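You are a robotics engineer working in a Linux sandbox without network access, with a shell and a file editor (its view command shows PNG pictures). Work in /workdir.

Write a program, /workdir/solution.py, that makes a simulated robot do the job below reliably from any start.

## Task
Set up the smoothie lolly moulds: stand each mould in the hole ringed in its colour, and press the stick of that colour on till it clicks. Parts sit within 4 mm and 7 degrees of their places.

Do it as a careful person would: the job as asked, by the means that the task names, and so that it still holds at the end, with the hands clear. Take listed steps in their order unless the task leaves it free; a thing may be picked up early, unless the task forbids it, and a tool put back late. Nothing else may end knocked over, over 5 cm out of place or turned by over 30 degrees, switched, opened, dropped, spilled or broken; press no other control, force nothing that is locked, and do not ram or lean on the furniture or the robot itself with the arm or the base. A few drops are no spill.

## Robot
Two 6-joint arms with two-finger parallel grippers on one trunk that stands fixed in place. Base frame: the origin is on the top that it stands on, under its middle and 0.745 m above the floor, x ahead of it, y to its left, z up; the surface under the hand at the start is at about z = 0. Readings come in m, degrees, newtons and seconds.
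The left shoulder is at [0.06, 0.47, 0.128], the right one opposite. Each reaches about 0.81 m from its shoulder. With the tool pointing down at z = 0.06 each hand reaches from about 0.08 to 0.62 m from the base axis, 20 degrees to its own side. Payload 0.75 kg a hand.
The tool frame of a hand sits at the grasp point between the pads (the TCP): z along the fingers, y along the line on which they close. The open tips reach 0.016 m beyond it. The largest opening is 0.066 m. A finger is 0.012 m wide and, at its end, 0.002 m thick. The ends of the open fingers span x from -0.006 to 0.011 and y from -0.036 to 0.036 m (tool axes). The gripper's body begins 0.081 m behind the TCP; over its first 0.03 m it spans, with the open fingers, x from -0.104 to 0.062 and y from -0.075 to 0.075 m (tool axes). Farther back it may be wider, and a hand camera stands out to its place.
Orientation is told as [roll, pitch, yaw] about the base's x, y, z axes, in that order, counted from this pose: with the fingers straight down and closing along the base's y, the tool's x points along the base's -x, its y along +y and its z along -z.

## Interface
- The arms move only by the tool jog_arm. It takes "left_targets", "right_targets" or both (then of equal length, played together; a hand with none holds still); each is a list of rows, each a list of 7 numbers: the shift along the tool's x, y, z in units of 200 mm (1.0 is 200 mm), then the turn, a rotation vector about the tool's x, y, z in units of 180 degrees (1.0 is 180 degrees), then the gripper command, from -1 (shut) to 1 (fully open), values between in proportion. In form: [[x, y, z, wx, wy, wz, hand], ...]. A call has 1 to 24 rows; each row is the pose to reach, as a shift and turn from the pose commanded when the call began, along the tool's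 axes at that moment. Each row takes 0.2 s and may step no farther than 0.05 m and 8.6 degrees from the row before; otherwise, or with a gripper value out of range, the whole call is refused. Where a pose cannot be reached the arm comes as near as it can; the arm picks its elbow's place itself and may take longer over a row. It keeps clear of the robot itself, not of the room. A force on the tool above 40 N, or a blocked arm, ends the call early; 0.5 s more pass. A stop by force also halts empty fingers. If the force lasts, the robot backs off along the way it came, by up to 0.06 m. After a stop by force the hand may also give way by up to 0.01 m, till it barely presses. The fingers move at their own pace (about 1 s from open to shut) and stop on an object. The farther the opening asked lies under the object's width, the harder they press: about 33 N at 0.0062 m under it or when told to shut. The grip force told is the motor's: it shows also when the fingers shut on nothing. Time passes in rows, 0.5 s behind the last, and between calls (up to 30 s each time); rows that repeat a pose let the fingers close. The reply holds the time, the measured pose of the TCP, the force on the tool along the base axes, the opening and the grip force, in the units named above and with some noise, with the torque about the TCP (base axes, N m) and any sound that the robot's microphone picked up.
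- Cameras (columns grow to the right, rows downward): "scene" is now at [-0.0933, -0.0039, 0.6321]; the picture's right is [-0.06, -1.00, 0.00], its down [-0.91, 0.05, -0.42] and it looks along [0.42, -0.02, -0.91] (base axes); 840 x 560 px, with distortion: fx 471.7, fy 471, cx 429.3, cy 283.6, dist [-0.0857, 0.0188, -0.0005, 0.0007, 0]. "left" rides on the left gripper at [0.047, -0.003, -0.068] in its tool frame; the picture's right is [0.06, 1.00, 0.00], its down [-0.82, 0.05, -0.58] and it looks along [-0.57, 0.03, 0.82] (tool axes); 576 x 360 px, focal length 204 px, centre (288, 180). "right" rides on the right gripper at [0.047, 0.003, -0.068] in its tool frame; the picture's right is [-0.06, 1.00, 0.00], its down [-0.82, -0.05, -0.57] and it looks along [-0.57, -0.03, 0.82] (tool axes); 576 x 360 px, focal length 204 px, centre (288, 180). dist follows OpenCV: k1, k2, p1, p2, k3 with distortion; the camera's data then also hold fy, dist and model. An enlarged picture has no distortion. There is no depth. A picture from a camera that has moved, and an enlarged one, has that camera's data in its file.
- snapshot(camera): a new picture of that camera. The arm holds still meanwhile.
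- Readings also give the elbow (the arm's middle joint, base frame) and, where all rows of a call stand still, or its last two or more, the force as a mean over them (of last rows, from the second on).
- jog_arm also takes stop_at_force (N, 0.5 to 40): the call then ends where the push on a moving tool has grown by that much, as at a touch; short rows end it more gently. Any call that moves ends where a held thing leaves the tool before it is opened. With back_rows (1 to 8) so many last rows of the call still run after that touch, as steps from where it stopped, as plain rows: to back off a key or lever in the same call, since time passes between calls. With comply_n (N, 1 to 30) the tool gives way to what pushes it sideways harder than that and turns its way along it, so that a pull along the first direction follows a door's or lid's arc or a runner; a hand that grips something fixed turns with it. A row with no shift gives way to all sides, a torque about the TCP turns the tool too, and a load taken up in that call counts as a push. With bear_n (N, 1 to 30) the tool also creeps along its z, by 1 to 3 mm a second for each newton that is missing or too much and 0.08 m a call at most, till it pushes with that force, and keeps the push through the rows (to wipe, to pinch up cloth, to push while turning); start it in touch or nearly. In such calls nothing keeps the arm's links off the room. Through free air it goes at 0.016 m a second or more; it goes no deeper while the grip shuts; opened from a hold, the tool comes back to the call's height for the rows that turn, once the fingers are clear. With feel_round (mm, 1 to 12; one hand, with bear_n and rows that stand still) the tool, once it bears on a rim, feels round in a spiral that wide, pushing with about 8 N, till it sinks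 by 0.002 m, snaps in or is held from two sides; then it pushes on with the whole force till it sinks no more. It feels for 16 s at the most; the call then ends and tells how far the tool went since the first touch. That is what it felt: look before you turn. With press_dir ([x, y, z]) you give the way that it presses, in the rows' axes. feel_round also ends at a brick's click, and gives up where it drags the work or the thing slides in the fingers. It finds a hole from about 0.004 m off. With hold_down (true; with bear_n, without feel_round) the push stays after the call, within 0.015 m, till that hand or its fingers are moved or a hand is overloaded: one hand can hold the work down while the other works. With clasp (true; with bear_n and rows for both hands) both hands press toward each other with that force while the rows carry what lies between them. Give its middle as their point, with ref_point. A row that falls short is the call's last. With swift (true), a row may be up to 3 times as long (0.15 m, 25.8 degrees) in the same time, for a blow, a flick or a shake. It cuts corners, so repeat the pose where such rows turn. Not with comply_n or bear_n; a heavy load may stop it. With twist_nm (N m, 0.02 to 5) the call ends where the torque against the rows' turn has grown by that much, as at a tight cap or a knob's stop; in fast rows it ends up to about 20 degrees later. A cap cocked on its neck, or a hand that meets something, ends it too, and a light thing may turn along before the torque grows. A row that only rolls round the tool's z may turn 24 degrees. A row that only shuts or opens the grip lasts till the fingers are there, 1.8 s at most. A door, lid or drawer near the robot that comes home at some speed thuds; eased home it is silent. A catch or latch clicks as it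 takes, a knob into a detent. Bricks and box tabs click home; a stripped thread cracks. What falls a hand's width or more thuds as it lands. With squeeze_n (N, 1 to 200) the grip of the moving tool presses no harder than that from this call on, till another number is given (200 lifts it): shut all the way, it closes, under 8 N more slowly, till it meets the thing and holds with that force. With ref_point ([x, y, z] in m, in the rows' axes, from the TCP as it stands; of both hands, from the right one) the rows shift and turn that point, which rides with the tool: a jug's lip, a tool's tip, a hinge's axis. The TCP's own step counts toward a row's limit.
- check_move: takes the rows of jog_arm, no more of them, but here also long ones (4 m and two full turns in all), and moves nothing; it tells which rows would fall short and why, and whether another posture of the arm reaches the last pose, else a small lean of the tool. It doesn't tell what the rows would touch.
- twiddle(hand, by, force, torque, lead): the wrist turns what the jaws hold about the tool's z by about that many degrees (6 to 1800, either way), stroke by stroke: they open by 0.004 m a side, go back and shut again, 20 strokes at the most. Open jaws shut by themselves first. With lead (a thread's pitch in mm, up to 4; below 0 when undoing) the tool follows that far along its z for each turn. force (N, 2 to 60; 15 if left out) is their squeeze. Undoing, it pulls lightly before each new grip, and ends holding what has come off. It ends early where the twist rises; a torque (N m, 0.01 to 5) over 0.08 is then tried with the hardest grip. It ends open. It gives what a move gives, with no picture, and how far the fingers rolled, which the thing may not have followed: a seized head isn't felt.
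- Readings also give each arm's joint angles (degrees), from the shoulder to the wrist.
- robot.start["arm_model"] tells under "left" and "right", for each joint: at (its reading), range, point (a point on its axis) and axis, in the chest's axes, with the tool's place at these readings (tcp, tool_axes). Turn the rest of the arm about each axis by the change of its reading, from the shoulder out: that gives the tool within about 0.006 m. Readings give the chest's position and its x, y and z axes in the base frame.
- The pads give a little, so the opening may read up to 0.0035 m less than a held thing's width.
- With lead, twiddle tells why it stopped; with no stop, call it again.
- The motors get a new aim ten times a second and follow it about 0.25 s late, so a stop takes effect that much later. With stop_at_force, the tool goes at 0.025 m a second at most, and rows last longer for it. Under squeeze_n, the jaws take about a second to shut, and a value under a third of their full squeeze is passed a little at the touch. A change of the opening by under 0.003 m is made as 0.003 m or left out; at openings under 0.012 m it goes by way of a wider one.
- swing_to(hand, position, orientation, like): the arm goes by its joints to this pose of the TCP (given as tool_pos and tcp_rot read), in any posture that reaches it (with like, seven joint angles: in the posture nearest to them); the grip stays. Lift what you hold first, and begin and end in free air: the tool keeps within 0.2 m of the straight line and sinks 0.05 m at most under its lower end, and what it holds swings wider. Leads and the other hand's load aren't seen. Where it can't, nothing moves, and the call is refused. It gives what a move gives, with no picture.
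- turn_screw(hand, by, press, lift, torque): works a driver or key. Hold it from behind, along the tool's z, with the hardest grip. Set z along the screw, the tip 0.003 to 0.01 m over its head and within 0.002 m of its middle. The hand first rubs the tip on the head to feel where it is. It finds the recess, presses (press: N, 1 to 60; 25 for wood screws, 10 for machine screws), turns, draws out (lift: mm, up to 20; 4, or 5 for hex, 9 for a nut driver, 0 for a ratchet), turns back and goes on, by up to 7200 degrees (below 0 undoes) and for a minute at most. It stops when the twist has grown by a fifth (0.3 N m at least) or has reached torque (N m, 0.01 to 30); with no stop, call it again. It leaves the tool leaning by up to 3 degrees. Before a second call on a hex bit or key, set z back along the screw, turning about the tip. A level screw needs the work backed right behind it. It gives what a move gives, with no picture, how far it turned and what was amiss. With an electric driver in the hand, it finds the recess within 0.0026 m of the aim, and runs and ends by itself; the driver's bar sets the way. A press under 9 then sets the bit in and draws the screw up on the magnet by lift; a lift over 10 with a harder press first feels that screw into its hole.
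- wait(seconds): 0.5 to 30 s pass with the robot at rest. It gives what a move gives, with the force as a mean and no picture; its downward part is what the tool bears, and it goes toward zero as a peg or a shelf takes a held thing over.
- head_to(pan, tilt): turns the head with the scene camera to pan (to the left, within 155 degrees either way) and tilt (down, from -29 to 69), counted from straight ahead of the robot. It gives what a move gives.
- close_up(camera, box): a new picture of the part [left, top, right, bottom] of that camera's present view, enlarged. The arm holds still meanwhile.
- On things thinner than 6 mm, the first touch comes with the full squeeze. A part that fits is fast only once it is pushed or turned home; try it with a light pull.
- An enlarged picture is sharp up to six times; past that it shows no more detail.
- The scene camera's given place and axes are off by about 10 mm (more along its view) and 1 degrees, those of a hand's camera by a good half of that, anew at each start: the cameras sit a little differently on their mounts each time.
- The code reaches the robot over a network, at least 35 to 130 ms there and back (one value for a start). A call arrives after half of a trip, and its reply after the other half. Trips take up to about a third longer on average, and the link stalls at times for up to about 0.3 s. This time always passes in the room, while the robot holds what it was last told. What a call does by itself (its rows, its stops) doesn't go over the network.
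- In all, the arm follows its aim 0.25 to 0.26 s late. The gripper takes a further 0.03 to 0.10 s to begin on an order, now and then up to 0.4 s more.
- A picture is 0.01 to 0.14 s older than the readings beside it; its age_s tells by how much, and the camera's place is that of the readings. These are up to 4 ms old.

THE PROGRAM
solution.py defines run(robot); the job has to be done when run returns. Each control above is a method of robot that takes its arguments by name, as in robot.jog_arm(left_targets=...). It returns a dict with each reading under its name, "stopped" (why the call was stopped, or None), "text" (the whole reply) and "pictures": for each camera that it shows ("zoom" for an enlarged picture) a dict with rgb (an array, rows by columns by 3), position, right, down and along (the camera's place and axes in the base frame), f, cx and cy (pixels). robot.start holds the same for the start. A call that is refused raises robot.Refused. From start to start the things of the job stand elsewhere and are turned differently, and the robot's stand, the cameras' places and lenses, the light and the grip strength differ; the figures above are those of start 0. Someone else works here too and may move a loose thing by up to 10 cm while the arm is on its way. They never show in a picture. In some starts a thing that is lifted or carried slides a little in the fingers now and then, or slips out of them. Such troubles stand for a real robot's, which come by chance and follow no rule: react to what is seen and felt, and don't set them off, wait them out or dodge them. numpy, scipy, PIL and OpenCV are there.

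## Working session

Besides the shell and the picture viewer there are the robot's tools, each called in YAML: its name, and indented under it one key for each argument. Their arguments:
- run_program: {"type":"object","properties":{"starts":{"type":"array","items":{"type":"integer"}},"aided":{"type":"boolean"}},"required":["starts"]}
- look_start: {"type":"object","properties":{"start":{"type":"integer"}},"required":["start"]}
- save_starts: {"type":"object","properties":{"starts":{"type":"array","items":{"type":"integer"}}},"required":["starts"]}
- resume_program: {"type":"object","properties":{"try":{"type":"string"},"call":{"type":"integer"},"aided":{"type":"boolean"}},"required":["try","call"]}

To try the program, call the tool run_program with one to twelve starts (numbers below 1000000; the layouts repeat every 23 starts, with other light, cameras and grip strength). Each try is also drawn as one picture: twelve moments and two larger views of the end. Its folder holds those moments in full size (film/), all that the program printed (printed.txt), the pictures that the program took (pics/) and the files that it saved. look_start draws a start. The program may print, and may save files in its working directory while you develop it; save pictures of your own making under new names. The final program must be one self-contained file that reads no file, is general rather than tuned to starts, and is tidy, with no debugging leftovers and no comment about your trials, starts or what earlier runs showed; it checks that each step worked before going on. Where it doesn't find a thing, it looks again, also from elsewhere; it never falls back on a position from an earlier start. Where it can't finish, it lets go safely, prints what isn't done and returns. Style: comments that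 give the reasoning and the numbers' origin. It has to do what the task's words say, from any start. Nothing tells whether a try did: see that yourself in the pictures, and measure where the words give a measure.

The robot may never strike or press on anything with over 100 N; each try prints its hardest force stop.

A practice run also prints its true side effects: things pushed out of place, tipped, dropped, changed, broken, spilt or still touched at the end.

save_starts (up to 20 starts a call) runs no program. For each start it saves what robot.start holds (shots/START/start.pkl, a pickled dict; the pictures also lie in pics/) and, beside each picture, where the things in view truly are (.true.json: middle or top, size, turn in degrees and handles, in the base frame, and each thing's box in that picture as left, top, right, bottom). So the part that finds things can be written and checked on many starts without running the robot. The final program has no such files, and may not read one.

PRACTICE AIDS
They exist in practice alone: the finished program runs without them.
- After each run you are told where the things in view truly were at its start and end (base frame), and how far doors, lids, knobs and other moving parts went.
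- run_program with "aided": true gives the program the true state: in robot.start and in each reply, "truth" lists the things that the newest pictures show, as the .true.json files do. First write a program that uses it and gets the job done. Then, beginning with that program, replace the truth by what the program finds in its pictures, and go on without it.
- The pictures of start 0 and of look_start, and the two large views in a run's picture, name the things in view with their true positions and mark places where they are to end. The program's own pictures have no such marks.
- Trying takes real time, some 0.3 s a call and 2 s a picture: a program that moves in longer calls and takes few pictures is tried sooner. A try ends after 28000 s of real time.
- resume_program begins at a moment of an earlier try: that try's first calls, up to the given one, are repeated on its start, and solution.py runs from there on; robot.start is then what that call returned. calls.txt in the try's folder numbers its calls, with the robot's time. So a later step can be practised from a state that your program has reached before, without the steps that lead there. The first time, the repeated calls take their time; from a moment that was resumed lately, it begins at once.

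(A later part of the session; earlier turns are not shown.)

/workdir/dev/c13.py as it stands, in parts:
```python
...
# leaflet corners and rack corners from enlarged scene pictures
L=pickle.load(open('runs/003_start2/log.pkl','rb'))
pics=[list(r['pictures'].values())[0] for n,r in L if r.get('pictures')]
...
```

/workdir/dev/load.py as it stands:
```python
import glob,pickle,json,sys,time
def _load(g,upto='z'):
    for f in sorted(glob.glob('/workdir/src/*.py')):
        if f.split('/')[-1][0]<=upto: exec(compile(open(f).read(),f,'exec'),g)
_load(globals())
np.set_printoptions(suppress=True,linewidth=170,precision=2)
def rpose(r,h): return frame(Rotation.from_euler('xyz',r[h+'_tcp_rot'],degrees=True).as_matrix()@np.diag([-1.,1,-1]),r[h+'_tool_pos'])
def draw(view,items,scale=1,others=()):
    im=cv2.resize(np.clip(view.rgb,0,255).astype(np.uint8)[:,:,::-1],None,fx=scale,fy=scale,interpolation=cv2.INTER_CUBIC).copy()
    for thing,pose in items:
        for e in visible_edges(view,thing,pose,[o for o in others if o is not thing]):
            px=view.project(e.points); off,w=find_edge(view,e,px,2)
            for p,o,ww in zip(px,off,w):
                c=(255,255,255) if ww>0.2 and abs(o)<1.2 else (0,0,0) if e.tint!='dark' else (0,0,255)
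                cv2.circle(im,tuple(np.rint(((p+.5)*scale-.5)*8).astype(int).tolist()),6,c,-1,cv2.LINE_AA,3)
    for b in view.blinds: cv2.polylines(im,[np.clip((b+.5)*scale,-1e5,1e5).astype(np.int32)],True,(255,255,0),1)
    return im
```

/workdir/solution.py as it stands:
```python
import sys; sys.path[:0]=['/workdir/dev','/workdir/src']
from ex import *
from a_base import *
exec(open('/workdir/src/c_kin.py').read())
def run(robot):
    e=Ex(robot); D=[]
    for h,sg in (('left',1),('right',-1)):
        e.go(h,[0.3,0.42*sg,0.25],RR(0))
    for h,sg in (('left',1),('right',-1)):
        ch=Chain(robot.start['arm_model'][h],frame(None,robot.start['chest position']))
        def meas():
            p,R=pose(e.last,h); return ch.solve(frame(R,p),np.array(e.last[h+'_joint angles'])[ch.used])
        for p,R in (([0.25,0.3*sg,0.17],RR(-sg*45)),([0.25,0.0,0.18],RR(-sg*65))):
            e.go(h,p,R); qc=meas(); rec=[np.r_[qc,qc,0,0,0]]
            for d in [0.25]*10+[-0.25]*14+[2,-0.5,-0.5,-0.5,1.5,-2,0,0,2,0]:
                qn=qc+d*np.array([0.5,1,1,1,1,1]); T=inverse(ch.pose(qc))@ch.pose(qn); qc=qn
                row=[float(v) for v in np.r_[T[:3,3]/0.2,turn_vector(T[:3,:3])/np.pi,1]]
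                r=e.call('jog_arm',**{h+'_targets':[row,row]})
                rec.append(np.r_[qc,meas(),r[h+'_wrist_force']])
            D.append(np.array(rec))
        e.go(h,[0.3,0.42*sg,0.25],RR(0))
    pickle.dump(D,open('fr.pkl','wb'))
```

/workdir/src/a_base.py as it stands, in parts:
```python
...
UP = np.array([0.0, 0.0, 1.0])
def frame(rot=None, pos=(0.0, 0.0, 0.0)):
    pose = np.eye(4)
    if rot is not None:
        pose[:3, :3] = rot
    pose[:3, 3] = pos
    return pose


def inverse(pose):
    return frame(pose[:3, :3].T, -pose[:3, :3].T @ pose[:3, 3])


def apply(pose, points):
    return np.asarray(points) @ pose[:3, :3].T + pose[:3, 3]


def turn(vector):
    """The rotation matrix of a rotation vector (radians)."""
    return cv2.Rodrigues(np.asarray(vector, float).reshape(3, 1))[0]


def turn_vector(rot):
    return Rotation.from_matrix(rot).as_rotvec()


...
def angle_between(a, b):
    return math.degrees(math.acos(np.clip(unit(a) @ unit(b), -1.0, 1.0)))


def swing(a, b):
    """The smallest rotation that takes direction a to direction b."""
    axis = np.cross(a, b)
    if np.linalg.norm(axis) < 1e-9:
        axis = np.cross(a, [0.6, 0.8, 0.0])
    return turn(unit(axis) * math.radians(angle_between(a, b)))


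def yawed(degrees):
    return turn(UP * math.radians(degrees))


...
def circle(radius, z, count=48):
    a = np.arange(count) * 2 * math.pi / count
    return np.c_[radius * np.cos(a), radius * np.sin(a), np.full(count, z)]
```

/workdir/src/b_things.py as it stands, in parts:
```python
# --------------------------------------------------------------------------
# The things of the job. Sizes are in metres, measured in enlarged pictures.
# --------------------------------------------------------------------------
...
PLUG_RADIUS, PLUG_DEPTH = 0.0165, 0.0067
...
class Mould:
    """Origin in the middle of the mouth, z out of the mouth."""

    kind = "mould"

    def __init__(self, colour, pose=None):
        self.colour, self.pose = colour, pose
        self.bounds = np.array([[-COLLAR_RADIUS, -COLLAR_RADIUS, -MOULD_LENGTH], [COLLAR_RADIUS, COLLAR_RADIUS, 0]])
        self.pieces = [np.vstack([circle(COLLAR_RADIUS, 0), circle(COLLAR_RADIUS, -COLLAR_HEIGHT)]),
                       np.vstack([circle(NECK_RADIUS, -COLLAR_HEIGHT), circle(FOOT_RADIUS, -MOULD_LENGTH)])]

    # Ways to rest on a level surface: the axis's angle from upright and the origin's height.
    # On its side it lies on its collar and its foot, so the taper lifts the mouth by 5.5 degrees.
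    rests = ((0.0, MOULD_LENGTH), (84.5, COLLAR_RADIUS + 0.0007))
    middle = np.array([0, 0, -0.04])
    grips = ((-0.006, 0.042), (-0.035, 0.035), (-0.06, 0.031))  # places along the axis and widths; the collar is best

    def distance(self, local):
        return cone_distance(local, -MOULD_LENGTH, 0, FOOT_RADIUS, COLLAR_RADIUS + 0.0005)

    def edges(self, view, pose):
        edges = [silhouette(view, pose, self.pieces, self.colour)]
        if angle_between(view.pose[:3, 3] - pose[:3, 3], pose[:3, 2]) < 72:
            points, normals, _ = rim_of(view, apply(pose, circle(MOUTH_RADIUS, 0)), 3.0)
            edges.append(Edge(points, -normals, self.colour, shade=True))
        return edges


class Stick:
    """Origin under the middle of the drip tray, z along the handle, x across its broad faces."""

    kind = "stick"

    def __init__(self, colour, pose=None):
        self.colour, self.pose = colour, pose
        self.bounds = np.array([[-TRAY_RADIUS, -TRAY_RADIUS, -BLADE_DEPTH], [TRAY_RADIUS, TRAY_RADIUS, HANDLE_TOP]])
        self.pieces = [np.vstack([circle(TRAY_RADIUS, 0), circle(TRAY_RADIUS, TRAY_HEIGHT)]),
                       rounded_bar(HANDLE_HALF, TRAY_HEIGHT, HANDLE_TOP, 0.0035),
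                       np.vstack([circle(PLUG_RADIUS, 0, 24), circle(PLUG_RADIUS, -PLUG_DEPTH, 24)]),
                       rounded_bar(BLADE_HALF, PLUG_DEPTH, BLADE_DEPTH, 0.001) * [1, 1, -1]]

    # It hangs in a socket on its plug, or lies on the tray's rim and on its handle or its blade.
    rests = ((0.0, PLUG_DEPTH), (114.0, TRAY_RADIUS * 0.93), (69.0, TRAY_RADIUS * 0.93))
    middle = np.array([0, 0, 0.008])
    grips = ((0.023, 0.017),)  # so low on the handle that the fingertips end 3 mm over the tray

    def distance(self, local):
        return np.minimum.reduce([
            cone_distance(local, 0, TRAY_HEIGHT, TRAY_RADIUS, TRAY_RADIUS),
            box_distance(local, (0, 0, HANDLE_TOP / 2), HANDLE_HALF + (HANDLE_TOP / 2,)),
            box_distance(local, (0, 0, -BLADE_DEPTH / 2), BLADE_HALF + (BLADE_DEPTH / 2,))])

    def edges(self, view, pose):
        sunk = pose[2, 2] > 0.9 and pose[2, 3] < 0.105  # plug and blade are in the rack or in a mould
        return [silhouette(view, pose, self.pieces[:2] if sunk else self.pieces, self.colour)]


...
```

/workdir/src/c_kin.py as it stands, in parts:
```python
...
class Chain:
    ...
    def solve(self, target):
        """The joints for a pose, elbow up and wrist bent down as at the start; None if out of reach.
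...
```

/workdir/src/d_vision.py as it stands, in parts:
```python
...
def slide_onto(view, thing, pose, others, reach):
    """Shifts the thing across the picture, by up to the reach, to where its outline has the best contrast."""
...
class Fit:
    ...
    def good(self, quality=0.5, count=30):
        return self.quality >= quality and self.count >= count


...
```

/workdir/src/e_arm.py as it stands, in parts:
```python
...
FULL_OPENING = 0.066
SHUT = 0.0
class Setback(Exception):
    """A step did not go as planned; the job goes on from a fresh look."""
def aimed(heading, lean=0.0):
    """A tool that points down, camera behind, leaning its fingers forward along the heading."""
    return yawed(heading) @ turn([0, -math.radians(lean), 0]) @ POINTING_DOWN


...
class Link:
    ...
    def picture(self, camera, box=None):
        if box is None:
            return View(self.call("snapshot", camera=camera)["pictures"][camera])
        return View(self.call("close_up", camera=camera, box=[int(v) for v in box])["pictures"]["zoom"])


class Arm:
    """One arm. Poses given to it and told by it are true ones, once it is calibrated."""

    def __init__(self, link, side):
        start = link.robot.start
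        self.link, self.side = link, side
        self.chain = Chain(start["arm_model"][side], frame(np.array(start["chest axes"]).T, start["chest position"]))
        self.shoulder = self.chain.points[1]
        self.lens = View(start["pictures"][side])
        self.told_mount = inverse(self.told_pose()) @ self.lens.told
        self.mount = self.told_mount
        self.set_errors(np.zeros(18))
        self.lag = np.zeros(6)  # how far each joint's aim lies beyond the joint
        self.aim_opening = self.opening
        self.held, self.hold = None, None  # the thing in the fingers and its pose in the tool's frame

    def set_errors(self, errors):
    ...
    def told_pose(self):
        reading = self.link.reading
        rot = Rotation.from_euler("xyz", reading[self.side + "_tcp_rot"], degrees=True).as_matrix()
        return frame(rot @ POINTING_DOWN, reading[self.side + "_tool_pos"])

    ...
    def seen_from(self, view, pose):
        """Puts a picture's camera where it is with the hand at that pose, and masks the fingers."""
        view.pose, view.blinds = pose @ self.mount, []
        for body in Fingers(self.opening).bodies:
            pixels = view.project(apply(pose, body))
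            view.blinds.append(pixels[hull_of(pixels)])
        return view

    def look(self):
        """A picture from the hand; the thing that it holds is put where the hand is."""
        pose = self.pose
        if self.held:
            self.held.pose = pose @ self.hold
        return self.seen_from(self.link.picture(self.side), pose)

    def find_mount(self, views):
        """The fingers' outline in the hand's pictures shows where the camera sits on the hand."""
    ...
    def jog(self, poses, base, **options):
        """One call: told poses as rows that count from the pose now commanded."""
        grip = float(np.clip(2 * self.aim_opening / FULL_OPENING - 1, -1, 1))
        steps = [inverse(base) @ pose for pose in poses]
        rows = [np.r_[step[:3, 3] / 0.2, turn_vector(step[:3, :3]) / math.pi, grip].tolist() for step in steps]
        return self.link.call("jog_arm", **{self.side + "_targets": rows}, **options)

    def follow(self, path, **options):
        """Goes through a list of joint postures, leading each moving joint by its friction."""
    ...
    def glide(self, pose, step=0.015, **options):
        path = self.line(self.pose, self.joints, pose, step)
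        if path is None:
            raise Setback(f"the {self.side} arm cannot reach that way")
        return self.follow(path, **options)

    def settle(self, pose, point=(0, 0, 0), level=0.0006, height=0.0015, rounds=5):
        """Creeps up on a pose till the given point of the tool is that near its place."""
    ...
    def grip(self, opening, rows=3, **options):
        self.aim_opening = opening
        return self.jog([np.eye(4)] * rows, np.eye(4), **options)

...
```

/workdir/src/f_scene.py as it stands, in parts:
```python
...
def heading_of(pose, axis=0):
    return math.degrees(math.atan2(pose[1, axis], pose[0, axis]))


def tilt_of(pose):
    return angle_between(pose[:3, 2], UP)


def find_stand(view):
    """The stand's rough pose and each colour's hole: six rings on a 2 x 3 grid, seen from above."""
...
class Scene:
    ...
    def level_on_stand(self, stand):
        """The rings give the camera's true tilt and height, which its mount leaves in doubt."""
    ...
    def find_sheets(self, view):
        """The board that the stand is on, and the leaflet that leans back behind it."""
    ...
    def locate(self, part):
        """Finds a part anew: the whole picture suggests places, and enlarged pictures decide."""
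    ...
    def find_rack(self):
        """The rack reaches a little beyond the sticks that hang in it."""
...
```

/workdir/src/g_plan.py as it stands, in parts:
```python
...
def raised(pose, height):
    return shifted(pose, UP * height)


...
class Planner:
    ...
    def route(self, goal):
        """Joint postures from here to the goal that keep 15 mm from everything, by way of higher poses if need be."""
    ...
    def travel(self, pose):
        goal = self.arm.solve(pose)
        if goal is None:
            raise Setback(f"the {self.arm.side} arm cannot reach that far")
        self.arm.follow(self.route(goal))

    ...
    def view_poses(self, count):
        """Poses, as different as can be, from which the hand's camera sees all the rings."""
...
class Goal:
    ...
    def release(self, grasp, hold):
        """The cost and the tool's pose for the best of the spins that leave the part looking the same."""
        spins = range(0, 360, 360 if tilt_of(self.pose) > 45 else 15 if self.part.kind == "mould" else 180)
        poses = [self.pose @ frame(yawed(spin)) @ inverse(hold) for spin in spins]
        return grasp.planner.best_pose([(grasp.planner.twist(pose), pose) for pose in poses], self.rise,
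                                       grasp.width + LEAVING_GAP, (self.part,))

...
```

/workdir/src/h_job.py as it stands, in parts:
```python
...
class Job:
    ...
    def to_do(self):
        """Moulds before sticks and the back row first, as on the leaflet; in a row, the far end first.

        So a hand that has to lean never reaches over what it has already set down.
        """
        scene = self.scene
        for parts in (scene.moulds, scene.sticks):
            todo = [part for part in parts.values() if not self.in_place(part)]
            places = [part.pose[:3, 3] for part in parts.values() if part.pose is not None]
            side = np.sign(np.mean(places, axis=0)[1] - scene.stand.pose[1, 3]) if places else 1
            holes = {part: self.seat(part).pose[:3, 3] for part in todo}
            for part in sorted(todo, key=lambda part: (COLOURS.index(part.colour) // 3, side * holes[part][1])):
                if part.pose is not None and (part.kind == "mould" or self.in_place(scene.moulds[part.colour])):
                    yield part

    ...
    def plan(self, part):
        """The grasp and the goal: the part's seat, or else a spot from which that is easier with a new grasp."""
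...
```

```bash
cd /workdir && cat >> src/f_scene.py <<'E'

    def survey(self):
        """With the hands out of the way: finds what is not known yet or no longer where it was."""
        view = self.picture()
        if self.stand is None:
            stand = find_stand(view)
            if stand is None or not self.level_on_stand(stand):
                raise Setback("the stand was not found")
            self.find_sheets(view)
        for parts in (self.sticks, self.moulds):
            doubtful = [part for part in parts.values() if not self.confirm(part)]
            # A second pass helps parts that are half hidden by one that was found after them.
            for _ in range(2):
                doubtful = [part for part in doubtful if not self.locate(part)]
            self.find_rack()

    def confirm(self, part):
        """Whether a part is still where it was last seen; if not, its pose is forgotten."""
        if part.pose is not None:
            view, screens = self.picture(part.pose[:3, 3]), self.screens(part)
            found = fit([view], part, part.pose, (2.0, 5.0, 0.003, 0.001), screens, reach=0.004)
            dbg("confirm", part, found)
            part.pose = found.pose if found.good(0.55, 30) else None
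        return part.pose is not None
E
cat > src/i_hands.py <<'E'

    # ---- getting ready ----

    def park(self, planner):
        """Out of the head's view of the work, and out of the other arm's way."""
        arm = planner.arm
        pose = frame(aimed(0), (0.30, math.copysign(0.50, arm.shoulder[1]), 0.27))
        if np.linalg.norm(arm.pose[:3, 3] - pose[:3, 3]) > 0.03:
            if self.scene.stand is None:
                arm.glide(pose, 0.025)
            else:
                planner.travel(pose)

    def calibrate(self, planner):
        """Looks at the rings from several postures, to learn how far the arm's readings are off."""
        arm, stand = planner.arm, self.scene.stand
        arm.aim_opening = FULL_OPENING
        views, sightings = [], []
        for joints in planner.view_poses(7):
            arm.follow(planner.route(joints))
            views.append(arm.look())
            if len(views) == 1:
                arm.find_mount(views)
            view, screens = arm.seen_from(views[-1], arm.pose), self.scene.screens(stand)
            start = slide_onto(view, stand, stand.pose, (), 0.05)[0]
            rough = fit([view], stand, stand.pose, (6, 6, 0.03, 0.03), start=start, reach=0.016)
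            view.pose = stand.pose @ inverse(rough.pose) @ view.pose
            view.blinds = view.blinds
            found = fit([view], stand, stand.pose, (6, 6, 0.03, 0.03), screens, reach=0.004)
            dbg("sight", arm.side, rough, found)
            if found.good(0.6, 80):
                # The joints' play adds about 0.1 degrees and 0.4 mm to what the picture leaves open.
                doubt = np.linalg.inv(found.information) + np.diag([math.radians(0.1) ** 2] * 3 + [0.0004 ** 2] * 3)
                camera = stand.pose @ inverse(found.pose) @ view.pose
                sightings.append((arm.joints, camera, np.linalg.inv(np.linalg.cholesky(doubt)), stand.pose[:3, 3]))
                arm.calibrate(sightings)
        if not arm.find_mount(views) or len(sightings) < 4:
            raise Setback(f"the {arm.side} hand's camera did not see enough")
        misses = arm.calibrate(sightings)
        dbg("calibrated", arm.side, misses, arm.errors, (arm.mount - arm.told_mount)[:3, 3] * 1000)
        arm.calibrated = True

    # ---- handling a part ----

    def spot(self, view, part):
        """Finds a resting part in a picture from the hand, near where it is expected."""
        screens = self.scene.screens(part)
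        start = slide_onto(view, part, part.pose, screens, 0.012)[0]
        found = fit([view], part, part.pose, (1.5, 12, 0.008, 0.003), screens, start=start)
        dbg("spot", part, found)
        if not found.good(0.5, 30):
            raise Setback(f"the {part.colour} {part.kind} is not where it was")
        part.pose = found.pose

    def check_hold(self, arm, view):
        """Measures how the part sits in the fingers. They leave it free to slide and to swing between the pads."""
        part, tool = arm.held, arm.pose
        if arm.opening < arm.held_width - 0.007:
            raise Setback(f"the {part.colour} {part.kind} slipped out of the fingers")
        screens, best = self.scene.screens(part), None
        for degrees in (0, 10, -10, 22, -22):
            guess = tool @ frame(None, PAD) @ frame(turn([0, math.radians(degrees), 0])) @ frame(None, -PAD) @ arm.hold
            found = fit([view], part, guess, (4, 4, 0.004, 0.004), screens, reach=0.005)
            best = found if best is None or found.quality > best.quality else best
            if best.good(0.7):
                break
        dbg("hold", part, best, inverse(tool) @ best.pose)
        if not best.good(0.4):
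            raise Setback(f"the {part.colour} {part.kind} does not sit right in the fingers")
        arm.hold, part.pose = inverse(tool) @ best.pose, best.pose

    def take(self, part, grasp):
        planner, arm = grasp.planner, grasp.planner.arm
        hold = inverse(grasp.pose) @ part.pose
        arm.aim_opening = grasp.width + TAKING_GAP
        planner.travel(raised(grasp.pose, PICK_RISE))
        for rise in (0.035, 0.0):
            self.spot(arm.look(), part)
            pose = part.pose @ inverse(hold)
            if rise == 0:
                arm.settle(raised(pose, 0.035), level=0.0012, height=0.01)
            arm.glide(raised(pose, rise), 0.01)
        miss = arm.settle(pose, level=0.0012, height=0.0012)
        dbg("at grasp", miss * 1000)
        arm.grip(SHUT, squeeze_n=part.squeeze)
        dbg("gripped", arm.opening, self.link.reading[arm.side + "_finger_force"])
        if abs(arm.opening + 0.001 - grasp.width) > 0.006:
            arm.grip(grasp.width + TAKING_GAP)
            raise Setback(f"the fingers missed the {part.colour} {part.kind}")
        arm.held, arm.held_width, arm.hold = part, grasp.width, inverse(arm.pose) @ part.pose
        arm.glide(raised(arm.pose, PICK_RISE), 0.01)
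        self.check_hold(arm, arm.look())

    def sight_goal(self, view, goal):
        """The goal's pose as the same picture shows it that shows the held part, so that their errors cancel."""
        scene, target = self.scene, goal.into
        if target is None:
            return goal.pose
        screens = scene.screens(target)
        spread = (0.5, 0.5, 0.003, 0.002) if target is scene.stand else (0.7, 0.5, 0.003, 0.002)
        found = fit([view], target, target.pose, spread, screens, reach=0.005)
        dbg("goal", target, found)
        if not found.good(0.45, 20):
            raise Setback(f"the place for the {goal.part.colour} {goal.part.kind} is not as expected")
        if target is scene.stand:
            return frame(goal.pose[:3, :3], apply(found.pose @ inverse(target.pose), goal.pose[:3, 3]))
        return frame(goal.pose[:3, :3], found.pose[:3, 3])

    def aim(self, arm, goal, planned):
        """Looks at the held part and its goal; gives the tool's pose that puts it there, near the planned one."""
        view = arm.look()
        self.check_hold(arm, view)
        target, would_be = self.sight_goal(view, goal), planned @ arm.hold
        rot = swing(would_be[:3, 2], target[:3, 2]) @ would_be[:3, :3]
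        return frame(rot, target[:3, 3]) @ inverse(arm.hold)

    def put(self, goal, grasp):
        planner, arm, part = grasp.planner, grasp.planner.arm, goal.part
        pose = goal.release(grasp, arm.hold)[1]
        if pose is None:
            raise Setback(f"the {part.colour} {part.kind} cannot be set down as it sits in the fingers")
        planner.travel(raised(pose, goal.rise))
        end = apply(arm.hold, [0, 0, part.bounds[0, 2]])
        pose = self.aim(arm, goal, pose)
        miss = arm.settle(raised(pose, goal.rise - 0.004), end, 0.001, 0.003)
        dbg("over goal", miss * 1000)
        if part.kind == "mould":
            arm.glide(raised(pose, 0.02), 0.008)
            pose = self.aim(arm, goal, pose)
            miss = arm.settle(raised(pose, 0.02), apply(arm.hold, [0, 0, -0.06]), 0.0007, 0.003)
            arm.glide(raised(pose, 0.002), 0.005)
            miss = arm.settle(raised(pose, 0.001), apply(arm.hold, part.middle), 0.001, 0.001, 3)
            dbg("set down", miss * 1000)
        else:
            self.press(arm, goal, pose)
        part.pose = arm.pose @ arm.hold
        arm.held = None
        arm.grip(grasp.width + LEAVING_GAP)
        arm.glide(raised(arm.pose, 0.045), 0.01)
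        self.spot(arm.look(), part)

    def press(self, arm, goal, pose):
        arm.glide(raised(pose, 0.03), 0.008)
        pose = self.aim(arm, goal, pose)
        miss = arm.settle(raised(pose, PLUG_DEPTH + 0.004), arm.hold[:3, 3], 0.0005, 0.0015)
        dbg("over mouth", miss * 1000)
        pose = self.aim(arm, goal, pose)
        arm.glide(raised(pose, 0.002), 0.002)
        dbg("entered", (arm.pose - pose)[:3, 3] * 1000, self.link.reading["text"])
        down = (arm.pose[:3, :3].T @ -UP).tolist()
        for force in (10, 20, 30):
            reply = arm.jog([np.eye(4)] * 8, np.eye(4), bear_n=force, press_dir=down)
            dbg("pressed", force, (arm.pose - pose)[:3, 3] * 1000, reply["text"])
            if "click" in reply["text"]:
                self.clicked.add(goal.part.colour)
                break
        arm.lag = np.zeros(6)

    # ---- the whole job ----

    def work(self):
        for planner in self.planners:
            self.park(planner)
        self.scene.survey()
        for _ in range(30):
            for part in self.to_do():
                grasp, goal = self.plan(part)
                if grasp:
                    break
            else:
                break
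            for planner in self.planners:
                if planner is not grasp.planner:
                    self.park(planner)
            if not grasp.planner.arm.calibrated:
                self.calibrate(grasp.planner)
                continue
            dbg("carry", part, grasp.planner.arm.side, grasp.cost, grasp.pose)
            self.take(part, grasp)
            self.put(goal, grasp)
        for planner in self.planners:
            self.park(planner)


def run(robot):
    Job(robot).work()
E
python3 - <<'E'
p='/workdir/src/e_arm.py'; s=open(p).read()
s=s.replace("        self.held, self.hold = None, None  # the thing in the fingers and its pose in the tool's frame\n","        self.calibrated = False\n        self.held = self.hold = self.held_width = None  # the part in the fingers, its pose in the tool's frame\n")
open(p,'w').write(s)
p='/workdir/src/b_things.py'; s=open(p).read()
s=s.replace('''    kind = "mould"
''','''    kind, squeeze = "mould", 20
''').replace('''    kind = "stick"
''','''    kind, squeeze = "stick", 200
''')
open(p,'w').write(s)
E
cat > dev/hooks.py <<'E'


# ======================= development hooks =======================
import pickle, traceback, time, os
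_LOG = []; _STATE = dict(n=0, truth={}, job=None, pic=0, quiet=False)
np.set_printoptions(suppress=True, linewidth=200, precision=1)
def _desc(p):
    lean = angle_between(p[:3, 2], -UP) * (1 if p[2, 0] <= 0 else -1)
    return f"{np.round(p[:3,3]*1000,1)} h{heading_of(p,1)-90:.0f}/l{lean:.1f}"
def _fmt(a, prev):
    if isinstance(a, Fit):
        s = f"q{a.quality:.2f} n{a.count}"
        if getattr(prev, "pose", None) is not None: s += f" d{np.round((a.pose-prev.pose)[:3,3]*1000,1)} tilt{tilt_of(a.pose):.1f}"
        if hasattr(prev, "kind"):
            t = _STATE["truth"].get(f"{prev.colour} lolly {prev.kind}"); j = _STATE["job"]; st = _STATE["truth"].get("lolly stand")
            if t and st:
                c = apply(a.pose, [0, 0, -.043 if prev.kind == "mould" else -.008]); sp = j.scene.stand.pose
                c = yawed(-heading_of(sp)) @ (c - sp[:3, 3]) + np.r_[st["centre"][:2], .062]
                s += f" TRUE-err{np.round((c-t['centre'])*1000,1)} t{t['tilt']}"
        return s
    if hasattr(a, "kind"): return f"{a.colour}-{a.kind}"
    if isinstance(a, Stand): return "stand"
    if isinstance(a, np.ndarray) and a.shape == (4, 4): return _desc(a)
    if isinstance(a, str) and "clock" in a:
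        return " | ".join(l for l in a.split("\n") if not any(k in l for k in ("_tool_pos", "_tcp_rot", "joint", "elbow", "chest", "head pan", "_torque", "truth", "_width", "finger_force")))
    if isinstance(a, float): return f"{a:.4g}"
    return str(a)
def dbg(*args):
    line = f"[{_STATE['n']} p{_STATE['pic']}] " + " ".join(_fmt(a, args[i - 1] if i else None) for i, a in enumerate(args))
    if _STATE.get("out"): _STATE["out"].write(line + "\n"); _STATE["out"].flush()
    elif not _STATE["quiet"]: print(line)
class _Spy:
    def __init__(s, robot):
        s.robot, s.start, s.Refused = robot, robot.start, robot.Refused; s.note("start", None, robot.start)
    def note(s, name, k, r):
        for t in r.get("truth") or []:
            if isinstance(t, dict): _STATE["truth"][t["name"]] = t
        if _STATE.get("out"):
            c = dict(r); c["pictures"] = {n: dict(p, rgb=cv2.imencode(".png", p["rgb"], [cv2.IMWRITE_PNG_COMPRESSION, 1])[1]) for n, p in r.get("pictures", {}).items()}
            with open("log.pkl", "ab") as f: pickle.dump((name, k, c), f)
    def __getattr__(s, name):
        def call(**k):
            _STATE["n"] += 1
            try: r = getattr(s.robot, name)(**k)
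            except s.Refused as e:
                s.note(name, k, dict(refused=str(e))); raise
            _STATE["pic"] += bool(r.get("pictures")); s.note(name, k, r)
            if r.get("stopped") or any(w in r["text"] for w in ("sound", "thud", "hear")): dbg("EVENT", name, r["text"])
            return r
        return call
_init = Job.__init__
def _new_init(self, robot): _STATE["job"] = self; _init(self, robot)
Job.__init__ = _new_init
_run = run
def run(robot):
    _STATE["out"] = open("dbg.txt", "w"); t = time.process_time()
    try: _run(_Spy(robot))
    except Exception: dbg(traceback.format_exc()); print(traceback.format_exc()[-400:])
    dbg("END cpu", time.process_time() - t, "clock", _STATE["job"].link.reading["clock"])
E
cat > dev/build.py <<'E'
import glob,sys,re
s=''.join(open(f).read() for f in sorted(glob.glob('/workdir/src/*.py')))
if 'final' in sys.argv: s=re.sub(r'(?m)^ *dbg\(.*\n','',s)
else: s+=open('/workdir/dev/hooks.py').read()+''.join(open(f).read() for f in sys.argv[1:])
compile(s,'solution.py','exec'); open('/workdir/solution.py','w').write(s); print(len(s.split('\n')),'lines')
E
cat >> dev/load.py <<'E'
exec(compile(open('/workdir/dev/hooks.py').read(),'hooks','exec'),globals())
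def read_log(run):
    f=open(glob.glob(f'/workdir/runs/{int(run):03d}_*')[0]+'/log.pkl','rb'); L=[]
    while True:
        try: L.append(pickle.load(f))
        except EOFError: return L
def unpack(r):
    r=dict(r); r['pictures']={n:dict(p,rgb=cv2.imdecode(p['rgb'],1)) for n,p in r.get('pictures',{}).items()}; return r
class Done(BaseException): pass
class Replay:
    class Refused(Exception): pass
    def __init__(s,run,upto=1e9): s.L=read_log(run); s.i=0; s.start=unpack(s.L[0][2]); s.upto=upto
    def __getattr__(s,name):
        def call(**k):
            s.i+=1
            if s.i>=len(s.L) or s.i>s.upto: raise Done()
            n,kk,r=s.L[s.i]
            if n!=name: print('DIVERGED',s.i,n,name); raise Done()
            if 'refused' in r: raise s.Refused(r['refused'])
            return unpack(r)
        return call
def replay(run,upto=1e9,quiet=True):
    _STATE.update(n=0,pic=0,quiet=quiet)
    try: _run(_Spy(Replay(run,upto)))
    except Done: pass
    return _STATE['job']
E
sed -i '/view.blinds = view.blinds/d' src/i_hands.py; python3 dev/build.py
```

```text
1607 lines
```

run_program:
  starts: [0]
  aided: true

```text
start 0: the program ran to its end; ended at 48 s after 28 calls; force stops 0; side effects: none; picture: runs/006_start0/film.png
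truly, at the start (base frame, m): red lolly mould middle [0.281, 0.194, 0.055], turned 122.0 degrees; orange lolly mould middle [0.097, 0.244, 0.043], turned -5.0 degrees; yellow lolly mould middle [0.34, -0.022, 0.055], turned -28.0 degrees; green lolly mould middle [0.402, 0.276, 0.043], turned 2.0 degrees; blue lolly mould middle [0.199, 0.234, 0.055], turned 123.0 degrees; purple lolly mould middle [0.288, 0.347, 0.043], turned -69.0 degrees; red lolly stick middle [0.246, -0.235, 0.076], turned -102.0 degrees; orange lolly stick middle [0.321, -0.235, 0.076], turned -79.0 degrees; yellow lolly stick middle [0.171, -0.155, 0.076], turned -86.0 degrees; green lolly stick middle [0.171, -0.235, 0.076], turned -93.0 degrees; blue lolly stick middle [0.246, -0.155, 0.076], turned -100.0 degrees; purple lolly stick middle [0.321, -0.155, 0.076], turned -77.0 degrees; lolly stand middle [0.226, 0.02, 0.037], turned -90.0 degrees; grey drying board middle [0.246, 0.02, 0.039], turned -90.0 degrees; lolly leaflet middle [0.514, -0.007, 0.133], turned -90.0 degrees; green towel middle [0.311, -0.518, 0.021], its own corners [[0.351, -0.607, 0.001], [0.276, -0.605, 0.004], [0.221, -0.576, 0.003], [0.349, -0.442, 0.002]], 21% lying open
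truly, at the end (base frame, m): red lolly mould middle [0.281, 0.194, 0.055], turned 122.0 degrees; orange lolly mould middle [0.097, 0.244, 0.043], turned -5.0 degrees; yellow lolly mould middle [0.34, -0.022, 0.055], turned -28.0 degrees; green lolly mould middle [0.402, 0.276, 0.043], turned 2.0 degrees; blue lolly mould middle [0.199, 0.234, 0.055], turned 123.0 degrees; purple lolly mould middle [0.288, 0.347, 0.043], turned -69.0 degrees; red lolly stick middle [0.246, -0.235, 0.076], turned -102.0 degrees; orange lolly stick middle [0.321, -0.235, 0.076], turned -79.0 degrees; yellow lolly stick middle [0.171, -0.155, 0.076], turned -86.0 degrees; green lolly stick middle [0.171, -0.235, 0.076], turned -93.0 degrees; blue lolly stick middle [0.246, -0.155, 0.076], turned -100.0 degrees; purple lolly stick middle [0.321, -0.155, 0.076], turned -77.0 degrees; lolly stand middle [0.226, 0.02, 0.037], turned -90.0 degrees; green towel middle [0.311, -0.518, 0.021], its own corners [[0.351, -0.607, 0.001], [0.276, -0.605, 0.004], [0.221, -0.576, 0.003], [0.349, -0.442, 0.002]], 21% lying open; grey drying board middle [0.246, 0.02, 0.039], turned -90.0 degrees; lolly leaflet middle [0.514, -0.007, 0.133], turned -90.0 degrees
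~~~~~^^
  File "solution.py", line 1537, in work
    self.calibrate(grasp.planner)
    ~~~~~~~~~~~~~~^^^^^^^^^^^^^^^
  File "solution.py", line 1382, in calibrate
    arm.follow(planner.route(joints))
    ~~~~~~~~~~^^^^^^^^^^^^^^^^^^^^^^^
  File "solution.py", line 760, in follow
    raise Setback(f"the {self.side} arm fell short of its aim")
<run_path>.Setback: the left arm fell short of its aim
```

```bash
cd /workdir && head -12 runs/006_start0/dbg.txt; cat > dev/d7.py <<'E'
from load import *
L=read_log(sys.argv[1]); side=sys.argv[2]
for i in range(int(sys.argv[3]),min(len(L),int(sys.argv[4]))):
    n,k,r=L[i]
    if n=='jog_arm' and side+'_targets' in k:
        prev=[x[2] for x in L[:i] if 'left_tool_pos' in x[2]][-1]
        row=np.array(k[side+'_targets'][-1]); want=rpose(prev,side)@frame(turn(row[3:6]*np.pi),row[:3]*.2); got=rpose(r,side)
        print(i,len(k[side+'_targets']),'t',r['clock'],np.round(got[:3,3]*1000),'miss',(got-want)[:3,3]*1000,np.degrees(turn_vector(got[:3,:3]@want[:3,:3].T)),r[side+'_joint angles'],r[side+'_wrist_force'],r['stopped'],[l for l in r['text'].split('\n') if not any(w in l for w in ('left_','right_','chest','clock','head','joints allow'))])
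E
python3 dev/d7.py 6 left 0 100
```

```text
[20 p17] sight left q0.97 n167 q0.97 n167 d[7.9 3.7 2.5] tilt0.0
[23 p18] sight left q1.00 n151 q1.00 n151 d[ 2.3 -0.1  0.7] tilt0.0
[25 p19] sight left q0.91 n138 q0.91 n138 d[ 0.2 -0.6  0.5] tilt0.0
[27 p20] sight left q0.98 n135 q0.98 n135 d[0.2 0.7 0.1] tilt0.0
[28 p20] Traceback (most recent call last):
  File "solution.py", line 1604, in run
    try: _run(_Spy(robot))
         ~~~~^^^^^^^^^^^^^
  File "solution.py", line 1547, in run
    Job(robot).work()
    ~~~~~~~~~~~~~~~^^
  File "solution.py", line 1537, in workTraceback (most recent call last):
  File "/workdir/dev/d7.py", line 1, in <module>
    from load import *
  File "/workdir/dev/load.py", line 5, in <module>
    _load(globals())
    ~~~~~^^^^^^^^^^^
  File "/workdir/dev/load.py", line 4, in _load
    if f.split('/')[-1][0]<=upto: exec(compile(open(f).read(),f,'exec'),g)
                                       ~~~~~~~^^^^^^^^^^^^^^^^^^^^^^^^^
  File "/workdir/src/i_hands.py", line 4
    def park(self, planner):
IndentationError: unexpected indent
```

```bash
cd /workdir && cat src/i_hands.py >> src/h_job.py && rm src/i_hands.py && python3 dev/d7.py 6 left 0 100
```

```text
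1 16 t 3.9 [300. 499. 266.] miss [-1.4 -1.  -3.7] [-0.8  0.3 -0. ] [-7.6, -21.3, 0.0, 104.3, 0.8, 97.7, -7.5] [-2.3, -0.8, -5.1] None []
19 22 t 28.0 [171.  83. 254.] miss [ 0.5  1.8 -1.6] [ 0.5 -0.5 -0.2] [74.3, 9.7, 0.0, 72.6, -0.6, 98.6, -6.0] [-3.0, 9.8, -5.8] None []
21 23 t 33.4 [268. 170. 209.] miss [ 0.9 -1.2 -6.7] [0.9 0.4 0.4] [47.1, 7.3, 0.0, 86.4, 15.3, 96.6, -91.5] [8.5, -8.8, 2.9] None []
22 9 t 35.8 [290. 203. 200.] miss [-0.6  0.   0.2] [-0.1  0.2 -0.2] [37.6, 6.6, 0.0, 90.7, 21.1, 96.4, -122.8] [10.3, -7.6, 2.3] None []
24 12 t 38.9 [353.  83. 198.] miss [1.3 2.9 6.8] [-0.8 -0.5  0.1] [43.8, 34.7, 0.0, 48.0, 23.6, 107.7, -111.1] [-11.7, 11.5, -5.7] None []
26 20 t 43.7 [229. 203. 202.] miss [-0.6 -2.3 -1.6] [ 0.7  0.3 -0.4] [50.2, -21.8, 0.0, 120.5, 13.7, 60.0, -34.9] [6.8, -5.3, 2.4] None []
28 23 t 47.7 [159. 166. 193.] miss [31.6 18.3 -2.7] [  2.3   2.5 -10.9] [76.4, -17.9, 0.0, 117.5, -8.1, 63.5, 23.1] [-0.1, 7.7, -3.6] None ["left hand out of reach, approached as far as the arm can: row 16 (row 16: the arm would meet the robot's body; short by 0.003 m and 1.0 degrees)"]
```

```bash
cd /workdir && cat > /tmp/exp.py <<'E'
def _run(robot):
    job=Job(robot)
    for p in job.planners: job.park(p)
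    arm=job.arms[0]; base=arm.told_pose(); out=[]
    for z in (0.03,0.10,0.2,0.3):
      for heading,lean in ((-90,0),(0,0),(-90,30),(90,0)):
        for y in (-0.05,0.05,0.12,0.2,0.28,0.35):
            poses=[frame(aimed(heading,lean),(.30,max(y,.2),.22))]+[frame(aimed(heading,lean),(x,y,z)) for x in np.linspace(.25,-.08,23)]
            rows=[np.r_[(inverse(base)@p)[:3,3]/.2,turn_vector((inverse(base)@p)[:3,:3])/np.pi,1].tolist() for p in poses]
            try: t=robot.check_move(left_targets=rows)['text']
            except robot.Refused as e: t='REF '+str(e)
            out.append((z,heading,lean,y,poses,t))
    pickle.dump(out,open('probe.pkl','wb'))
E
python3 dev/build.py /tmp/exp.py
```

```text
1620 lines
```

run_program:
  starts: [0]

```text
start 0: the program ran to its end; ended at 15 s after 98 calls; force stops 0; side effects: none; picture: runs/007_start0/film.png
truly, at the start (base frame, m): red lolly mould middle [0.281, 0.194, 0.055], turned 122.0 degrees; orange lolly mould middle [0.097, 0.244, 0.043], turned -5.0 degrees; yellow lolly mould middle [0.34, -0.022, 0.055], turned -28.0 degrees; green lolly mould middle [0.402, 0.276, 0.043], turned 2.0 degrees; blue lolly mould middle [0.199, 0.234, 0.055], turned 123.0 degrees; purple lolly mould middle [0.288, 0.347, 0.043], turned -69.0 degrees; red lolly stick middle [0.246, -0.235, 0.076], turned -102.0 degrees; orange lolly stick middle [0.321, -0.235, 0.076], turned -79.0 degrees; yellow lolly stick middle [0.171, -0.155, 0.076], turned -86.0 degrees; green lolly stick middle [0.171, -0.235, 0.076], turned -93.0 degrees; blue lolly stick middle [0.246, -0.155, 0.076], turned -100.0 degrees; purple lolly stick middle [0.321, -0.155, 0.076], turned -77.0 degrees; lolly stand middle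 [0.226, 0.02, 0.037], turned -90.0 degrees; grey drying board middle [0.246, 0.02, 0.039], turned -90.0 degrees; lolly leaflet middle [0.514, -0.007, 0.133], turned -90.0 degrees; green towel middle [0.311, -0.518, 0.021], its own corners [[0.351, -0.607, 0.001], [0.276, -0.605, 0.004], [0.221, -0.576, 0.003], [0.349, -0.442, 0.002]], 21% lying open
truly, at the end (base frame, m): red lolly mould middle [0.281, 0.194, 0.055], turned 122.0 degrees; orange lolly mould middle [0.097, 0.244, 0.043], turned -5.0 degrees; yellow lolly mould middle [0.34, -0.022, 0.055], turned -28.0 degrees; green lolly mould middle [0.402, 0.276, 0.043], turned 2.0 degrees; blue lolly mould middle [0.199, 0.234, 0.055], turned 123.0 degrees; purple lolly mould middle [0.288, 0.347, 0.043], turned -69.0 degrees; red lolly stick middle [0.246, -0.235, 0.076], turned -102.0 degrees; orange lolly stick middle [0.321, -0.235, 0.076], turned -79.0 degrees; yellow lolly stick middle [0.171, -0.155, 0.076], turned -86.0 degrees; green lolly stick middle [0.171, -0.235, 0.076], turned -93.0 degrees; blue lolly stick middle [0.246, -0.155, 0.076], turned -100.0 degrees; purple lolly stick middle [0.321, -0.155, 0.076], turned -77.0 degrees; green towel middle [0.311, -0.518, 0.021], its own corners [[0.351, -0.607, 0.001], [0.276, -0.605, 0.004], [0.221, -0.576, 0.003], [0.349, -0.442, 0.002]], 21% lying open
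```

```bash
cd /workdir && python3 - <<'E'
import pickle
o=pickle.load(open('runs/007_start0/probe.pkl','rb'))
for i in (0,3,27,52): print(o[i][:4],o[i][5][:700])
E
```

```text
(0.03, -90, 0, -0.05) left hand would fall short: row 7, 8, 9, 10, 11, 12, 13, 14, 15, 16, 17, 18, 19, 20, 21, 22, 23, 24 (row 7: the arm would meet the robot's body; short by 0.01 m and 0.0 degrees; no clear posture reaches the last pose from here)
(0.03, -90, 0, 0.2) left hand would fall short: row 11, 12, 13, 14, 15, 16, 17, 18, 19, 20, 21, 22, 23, 24 (row 11: the arm would meet the robot's body; short by 0.009 m and 0.0 degrees; no clear posture reaches the last pose from here)
(0.1, -90, 0, 0.2) left hand would fall short: row 11, 12, 13, 14, 15, 16, 17, 18, 19, 20, 21, 22, 23, 24 (row 11: the arm would meet the robot's body; short by 0.011 m and 0.0 degrees; no clear posture reaches the last pose from here)
(0.2, -90, 0, 0.28) left hand would fall short: row 12, 13, 14, 15, 16, 17, 18, 19, 20, 21, 22, 23, 24 (row 12: the arm would meet the robot's body; short by 0.008 m and 0.0 degrees; no clear posture reaches the last pose from here)
```

```bash
cd /workdir && python3 - <<'E'
import pickle,re
o=pickle.load(open('runs/007_start0/probe.pkl','rb'))
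for i in range(0,len(o),6):
    s=f'z{o[i][0]} h{o[i][1]} l{o[i][2]}: '
    for z,h,l,y,P,t in o[i:i+6]:
        m=re.search(r'\(row (\d+): ([^;]*); short by ([\d.]+) m',t)
        if not m: s+=f' y{y}: free        '; continue
        r=int(m[1]); s+=f" y{y}: {P[r-1][0,3]+float(m[3]):.3f}{'B' if 'body' in m[2] else '('+m[2][:14]+')'}{'!' if r<3 else ''}"
    print(s)
E
```

```text
z0.03 h-90 l0:  y-0.05: 0.185B y0.05: 0.161B y0.12: 0.144B y0.2: 0.124B y0.28: 0.105B y0.35: 0.188B
z0.03 h0 l0:  y-0.05: 0.184B y0.05: 0.161B y0.12: 0.143B y0.2: 0.124B y0.28: 0.106B y0.35: 0.187B
z0.03 h-90 l30:  y-0.05: 0.160B y0.05: 0.137B y0.12: 0.119B y0.2: 0.100B y0.28: 0.137B y0.35: 0.216B
z0.03 h90 l0:  y-0.05: 0.185B y0.05: 0.161B y0.12: 0.144B y0.2: 0.124B y0.28: 0.105B y0.35: 0.185B
z0.1 h-90 l0:  y-0.05: 0.185B y0.05: 0.161B y0.12: 0.145B y0.2: 0.126B y0.28: 0.107B y0.35: 0.097B
z0.1 h0 l0:  y-0.05: 0.186B y0.05: 0.162B y0.12: 0.145B y0.2: 0.125B y0.28: 0.106B y0.35: 0.110B
z0.1 h-90 l30:  y-0.05: 0.161B y0.05: 0.137B y0.12: 0.121B y0.2: 0.101B y0.28: 0.081B y0.35: 0.066B
z0.1 h90 l0:  y-0.05: 0.185B y0.05: 0.161B y0.12: 0.145B y0.2: 0.126B y0.28: 0.107B y0.35: 0.089B
z0.2 h-90 l0:  y-0.05: 0.261(the arm is str)! y0.05: 0.162B y0.12: 0.145B y0.2: 0.126B y0.28: 0.108B y0.35: 0.091B
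z0.2 h0 l0:  y-0.05: 0.264(the arm is str)! y0.05: 0.163B y0.12: 0.146B y0.2: 0.127B y0.28: 0.108B y0.35: 0.091B
z0.2 h-90 l30:  y-0.05: 0.163B y0.05: 0.139B y0.12: 0.121B y0.2: 0.102B y0.28: 0.083B y0.35: 0.066B
z0.2 h90 l0:  y-0.05: 0.261(the arm is str)! y0.05: 0.162B y0.12: 0.145B y0.2: 0.126B y0.28: 0.108B y0.35: 0.091B
z0.3 h-90 l0:  y-0.05: 0.323(joint 5 at its)! y0.05: 0.164B y0.12: 0.147B y0.2: 0.127B y0.28: 0.109B y0.35: 0.093B
z0.3 h0 l0:  y-0.05: 0.322(joint 5 at its)! y0.05: 0.165B y0.12: 0.148B y0.2: 0.128B y0.28: 0.110B y0.35: 0.093B
z0.3 h-90 l30:  y-0.05: 0.164B y0.05: 0.140B y0.12: 0.123B y0.2: 0.104B y0.28: 0.085B y0.35: 0.067B
z0.3 h90 l0:  y-0.05: 0.323(joint 5 at its)! y0.05: 0.164B y0.12: 0.147B y0.2: 0.127B y0.28: 0.109B y0.35: 0.093B
```

```bash
cd /workdir && cat > /tmp/exp.py <<'E'
def _run(robot):
    job=Job(robot); rng=np.random.default_rng(0); out=[]
    for p in job.planners: job.park(p)
    for arm,N in zip(job.arms,(330,120)):
        base=arm.told_pose(); q0=arm.joints; sg=np.sign(arm.shoulder[1]); n=0
        while n<N:
            near=n%3>0
            pos=(rng.uniform(.05,.3),sg*rng.uniform(.25,.55),rng.uniform(.015,.12)) if near else (rng.uniform(-.05,.45),sg*rng.uniform(-.15,.6),rng.uniform(.015,.28))
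            P=frame(aimed(rng.uniform(0,360),rng.uniform(-55,55)),pos); q=arm.solve(P)
            if q is None or q[0]>85: continue
            n+=1; Q=np.linspace(q0,q,25)[1:]; poses=[arm.chain.pose(x) for x in Q]
            rows=[np.r_[(inverse(base)@p)[:3,3]/.2,turn_vector((inverse(base)@p)[:3,:3])/np.pi,1].tolist() for p in poses]
            try: t=robot.check_move(**{arm.side+'_targets':rows})['text']
            except robot.Refused as e: t='REF '+str(e)
            out.append((arm.side,Q,poses,t))
    pickle.dump(out,open('probe.pkl','wb'))
E
python3 dev/build.py /tmp/exp.py
```

```text
1623 lines
```

run_program:
  starts: [0]
  aided: true

```text
start 0: the program ran to its end; ended at 42 s after 452 calls; force stops 0; side effects: none; picture: runs/008_start0/film.png
truly, at the start (base frame, m): red lolly mould middle [0.281, 0.194, 0.055], turned 122.0 degrees; orange lolly mould middle [0.097, 0.244, 0.043], turned -5.0 degrees; yellow lolly mould middle [0.34, -0.022, 0.055], turned -28.0 degrees; green lolly mould middle [0.402, 0.276, 0.043], turned 2.0 degrees; blue lolly mould middle [0.199, 0.234, 0.055], turned 123.0 degrees; purple lolly mould middle [0.288, 0.347, 0.043], turned -69.0 degrees; red lolly stick middle [0.246, -0.235, 0.076], turned -102.0 degrees; orange lolly stick middle [0.321, -0.235, 0.076], turned -79.0 degrees; yellow lolly stick middle [0.171, -0.155, 0.076], turned -86.0 degrees; green lolly stick middle [0.171, -0.235, 0.076], turned -93.0 degrees; blue lolly stick middle [0.246, -0.155, 0.076], turned -100.0 degrees; purple lolly stick middle [0.321, -0.155, 0.076], turned -77.0 degrees; lolly stand middle [0.226, 0.02, 0.037], turned -90.0 degrees; grey drying board middle [0.246, 0.02, 0.039], turned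 -90.0 degrees; lolly leaflet middle [0.514, -0.007, 0.133], turned -90.0 degrees; green towel middle [0.311, -0.518, 0.021], its own corners [[0.351, -0.607, 0.001], [0.276, -0.605, 0.004], [0.221, -0.576, 0.003], [0.349, -0.442, 0.002]], 21% lying open
truly, at the end (base frame, m): red lolly mould middle [0.281, 0.194, 0.055], turned 122.0 degrees; orange lolly mould middle [0.097, 0.244, 0.043], turned -5.0 degrees; yellow lolly mould middle [0.34, -0.022, 0.055], turned -28.0 degrees; green lolly mould middle [0.402, 0.276, 0.043], turned 2.0 degrees; blue lolly mould middle [0.199, 0.234, 0.055], turned 123.0 degrees; purple lolly mould middle [0.288, 0.347, 0.043], turned -69.0 degrees; red lolly stick middle [0.246, -0.235, 0.076], turned -102.0 degrees; orange lolly stick middle [0.321, -0.235, 0.076], turned -79.0 degrees; yellow lolly stick middle [0.171, -0.155, 0.076], turned -86.0 degrees; green lolly stick middle [0.171, -0.235, 0.076], turned -93.0 degrees; blue lolly stick middle [0.246, -0.155, 0.076], turned -100.0 degrees; purple lolly stick middle [0.321, -0.155, 0.076], turned -77.0 degrees; green towel middle [0.311, -0.518, 0.021], its own corners [[0.351, -0.607, 0.001], [0.276, -0.605, 0.004], [0.221, -0.576, 0.003], [0.349, -0.442, 0.002]], 21% lying open
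```

```bash
cd /workdir && cat > dev/d8.py <<'E'
from load import *
import re,collections
o=pickle.load(open('runs/008_start0/probe.pkl','rb'))
bad=[];good=[];why=collections.Counter()
for side,Q,P,t in o:
    m=re.search(r'\(row (\d+): ([^;]*); short by ([\d.]+) m',t); r=int(m[1]) if m else 25
    why[m[2] if m else t[:40]]+=1
    S=np.diag([1,1 if side=='left' else -1,1,1])
    good+=[(Q[i],S@P[i]@S) for i in range(r-1)]
    if m: bad.append((Q[r-1],S@P[r-1]@S,m[2],side))
print(why); pickle.dump((good,bad),open('/tmp/gb.pkl','wb'))
G=np.array([g[0] for g in good]); print('free range',G.min(0),G.max(0))
rest=[b for b in bad if b[0][0]<76.2]; print(len(bad),len(rest))
def rz(P,z): p=apply(P,[0,0,z]); return np.hypot(p[0]-.06,p[1]-.47),p[2]
im=np.full((700,1400,3),255,np.uint8)
for k,z in enumerate((0,-.1)):
    for g in good: r,h=rz(g[1],z); cv2.circle(im,(int(r*2000)+700*k,int(690-h*2000)),1,(0,160,0),-1) if r<.34 else 0
    for b in rest: r,h=rz(b[1],z); cv2.circle(im,(int(r*2000)+700*k,int(690-h*2000)),3,(0,0,255),-1) if r<.34 else print(b[0],b[2],b[3],b[1][:3,3]*1000)
    for r in (.1,.2,.3): cv2.line(im,(int(r*2000)+700*k,0),(int(r*2000)+700*k,700),(200,200,200)); cv2.line(im,(0,int(690-r*2000)),(1400,int(690-r*2000)),(200,200,200))
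cv2.imwrite('dev/t.png',im)
E
python3 dev/d8.py
```

```text
Counter({'every row is in reach': 273, "the arm would meet the robot's body": 145, 'joint 6 at its end (1 is at the shoulder)': 31, 'the arm is stretched': 1})
free range [ -64.9  -62.4   28.4  -72.8   12.4 -167.7] [ 77.5  51.  166.2  84.3 120.1 171.8]
177 162
[  56.9    1.6   88.8  -16.1   56.6 -127.1] joint 6 at its end (1 is at the shoulder) left [359.1  95.5 263.1]
[  58.8   10.   107.9    8.6   71.3 -125.8] joint 6 at its end (1 is at the shoulder) left [214.4 160.3  77.5]
[  60.5   17.9   76.8   36.9  116.4 -120.2] the arm would meet the robot's body left [137.7 114.3 235.6]
[  35.4   16.3   98.1   -2.7   56.1 -145.8] joint 6 at its end (1 is at the shoulder) left [429.6 216.5  79. ]
[  57.4   -3.9  104.1   -5.7   65.  -120.8] joint 6 at its end (1 is at the shoulder) left [283.  154.7 185.9]
[  51.7   30.2   46.   -12.9   77.1 -135.4] the arm is stretched left [454.8  39.8 255.2]
[  41.3   -5.   108.3  -27.6   48.5 -131.6] joint 6 at its end (1 is at the shoulder) right [423.5 242.4 203.4]
[  56.9    1.6   88.8  -16.1   56.6 -127.1] joint 6 at its end (1 is at the shoulder) left [359.1  95.5 263.1]
[  34.    12.7   99.5    5.    99.2 -151. ] joint 6 at its end (1 is at the shoulder) left [297.6 288.9 124.3]
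[  58.8   10.   107.9    8.6   71.3 -125.8] joint 6 at its end (1 is at the shoulder) left [214.4 160.3  77.5]
[  57.8    7.2   85.7   27.4  115.3 -121.9] joint 6 at its end (1 is at the shoulder) left [151.2 169.4 247.2]
[  60.5   17.9   76.8   36.9  116.4 -120.2] the arm would meet the robot's body left [137.7 114.3 235.6]
[  35.4   16.3   98.1   -2.7   56.1 -145.8] joint 6 at its end (1 is at the shoulder) left [429.6 216.5  79. ]
[  57.4   -3.9  104.1   -5.7   65.  -120.8] joint 6 at its end (1 is at the shoulder) left [283.  154.7 185.9]
[  51.7   30.2   46.   -12.9   77.1 -135.4] the arm is stretched left [454.8  39.8 255.2]
[  41.3   -5.   108.3  -27.6   48.5 -131.6] joint 6 at its end (1 is at the shoulder) right [423.5 242.4 203.4]
```

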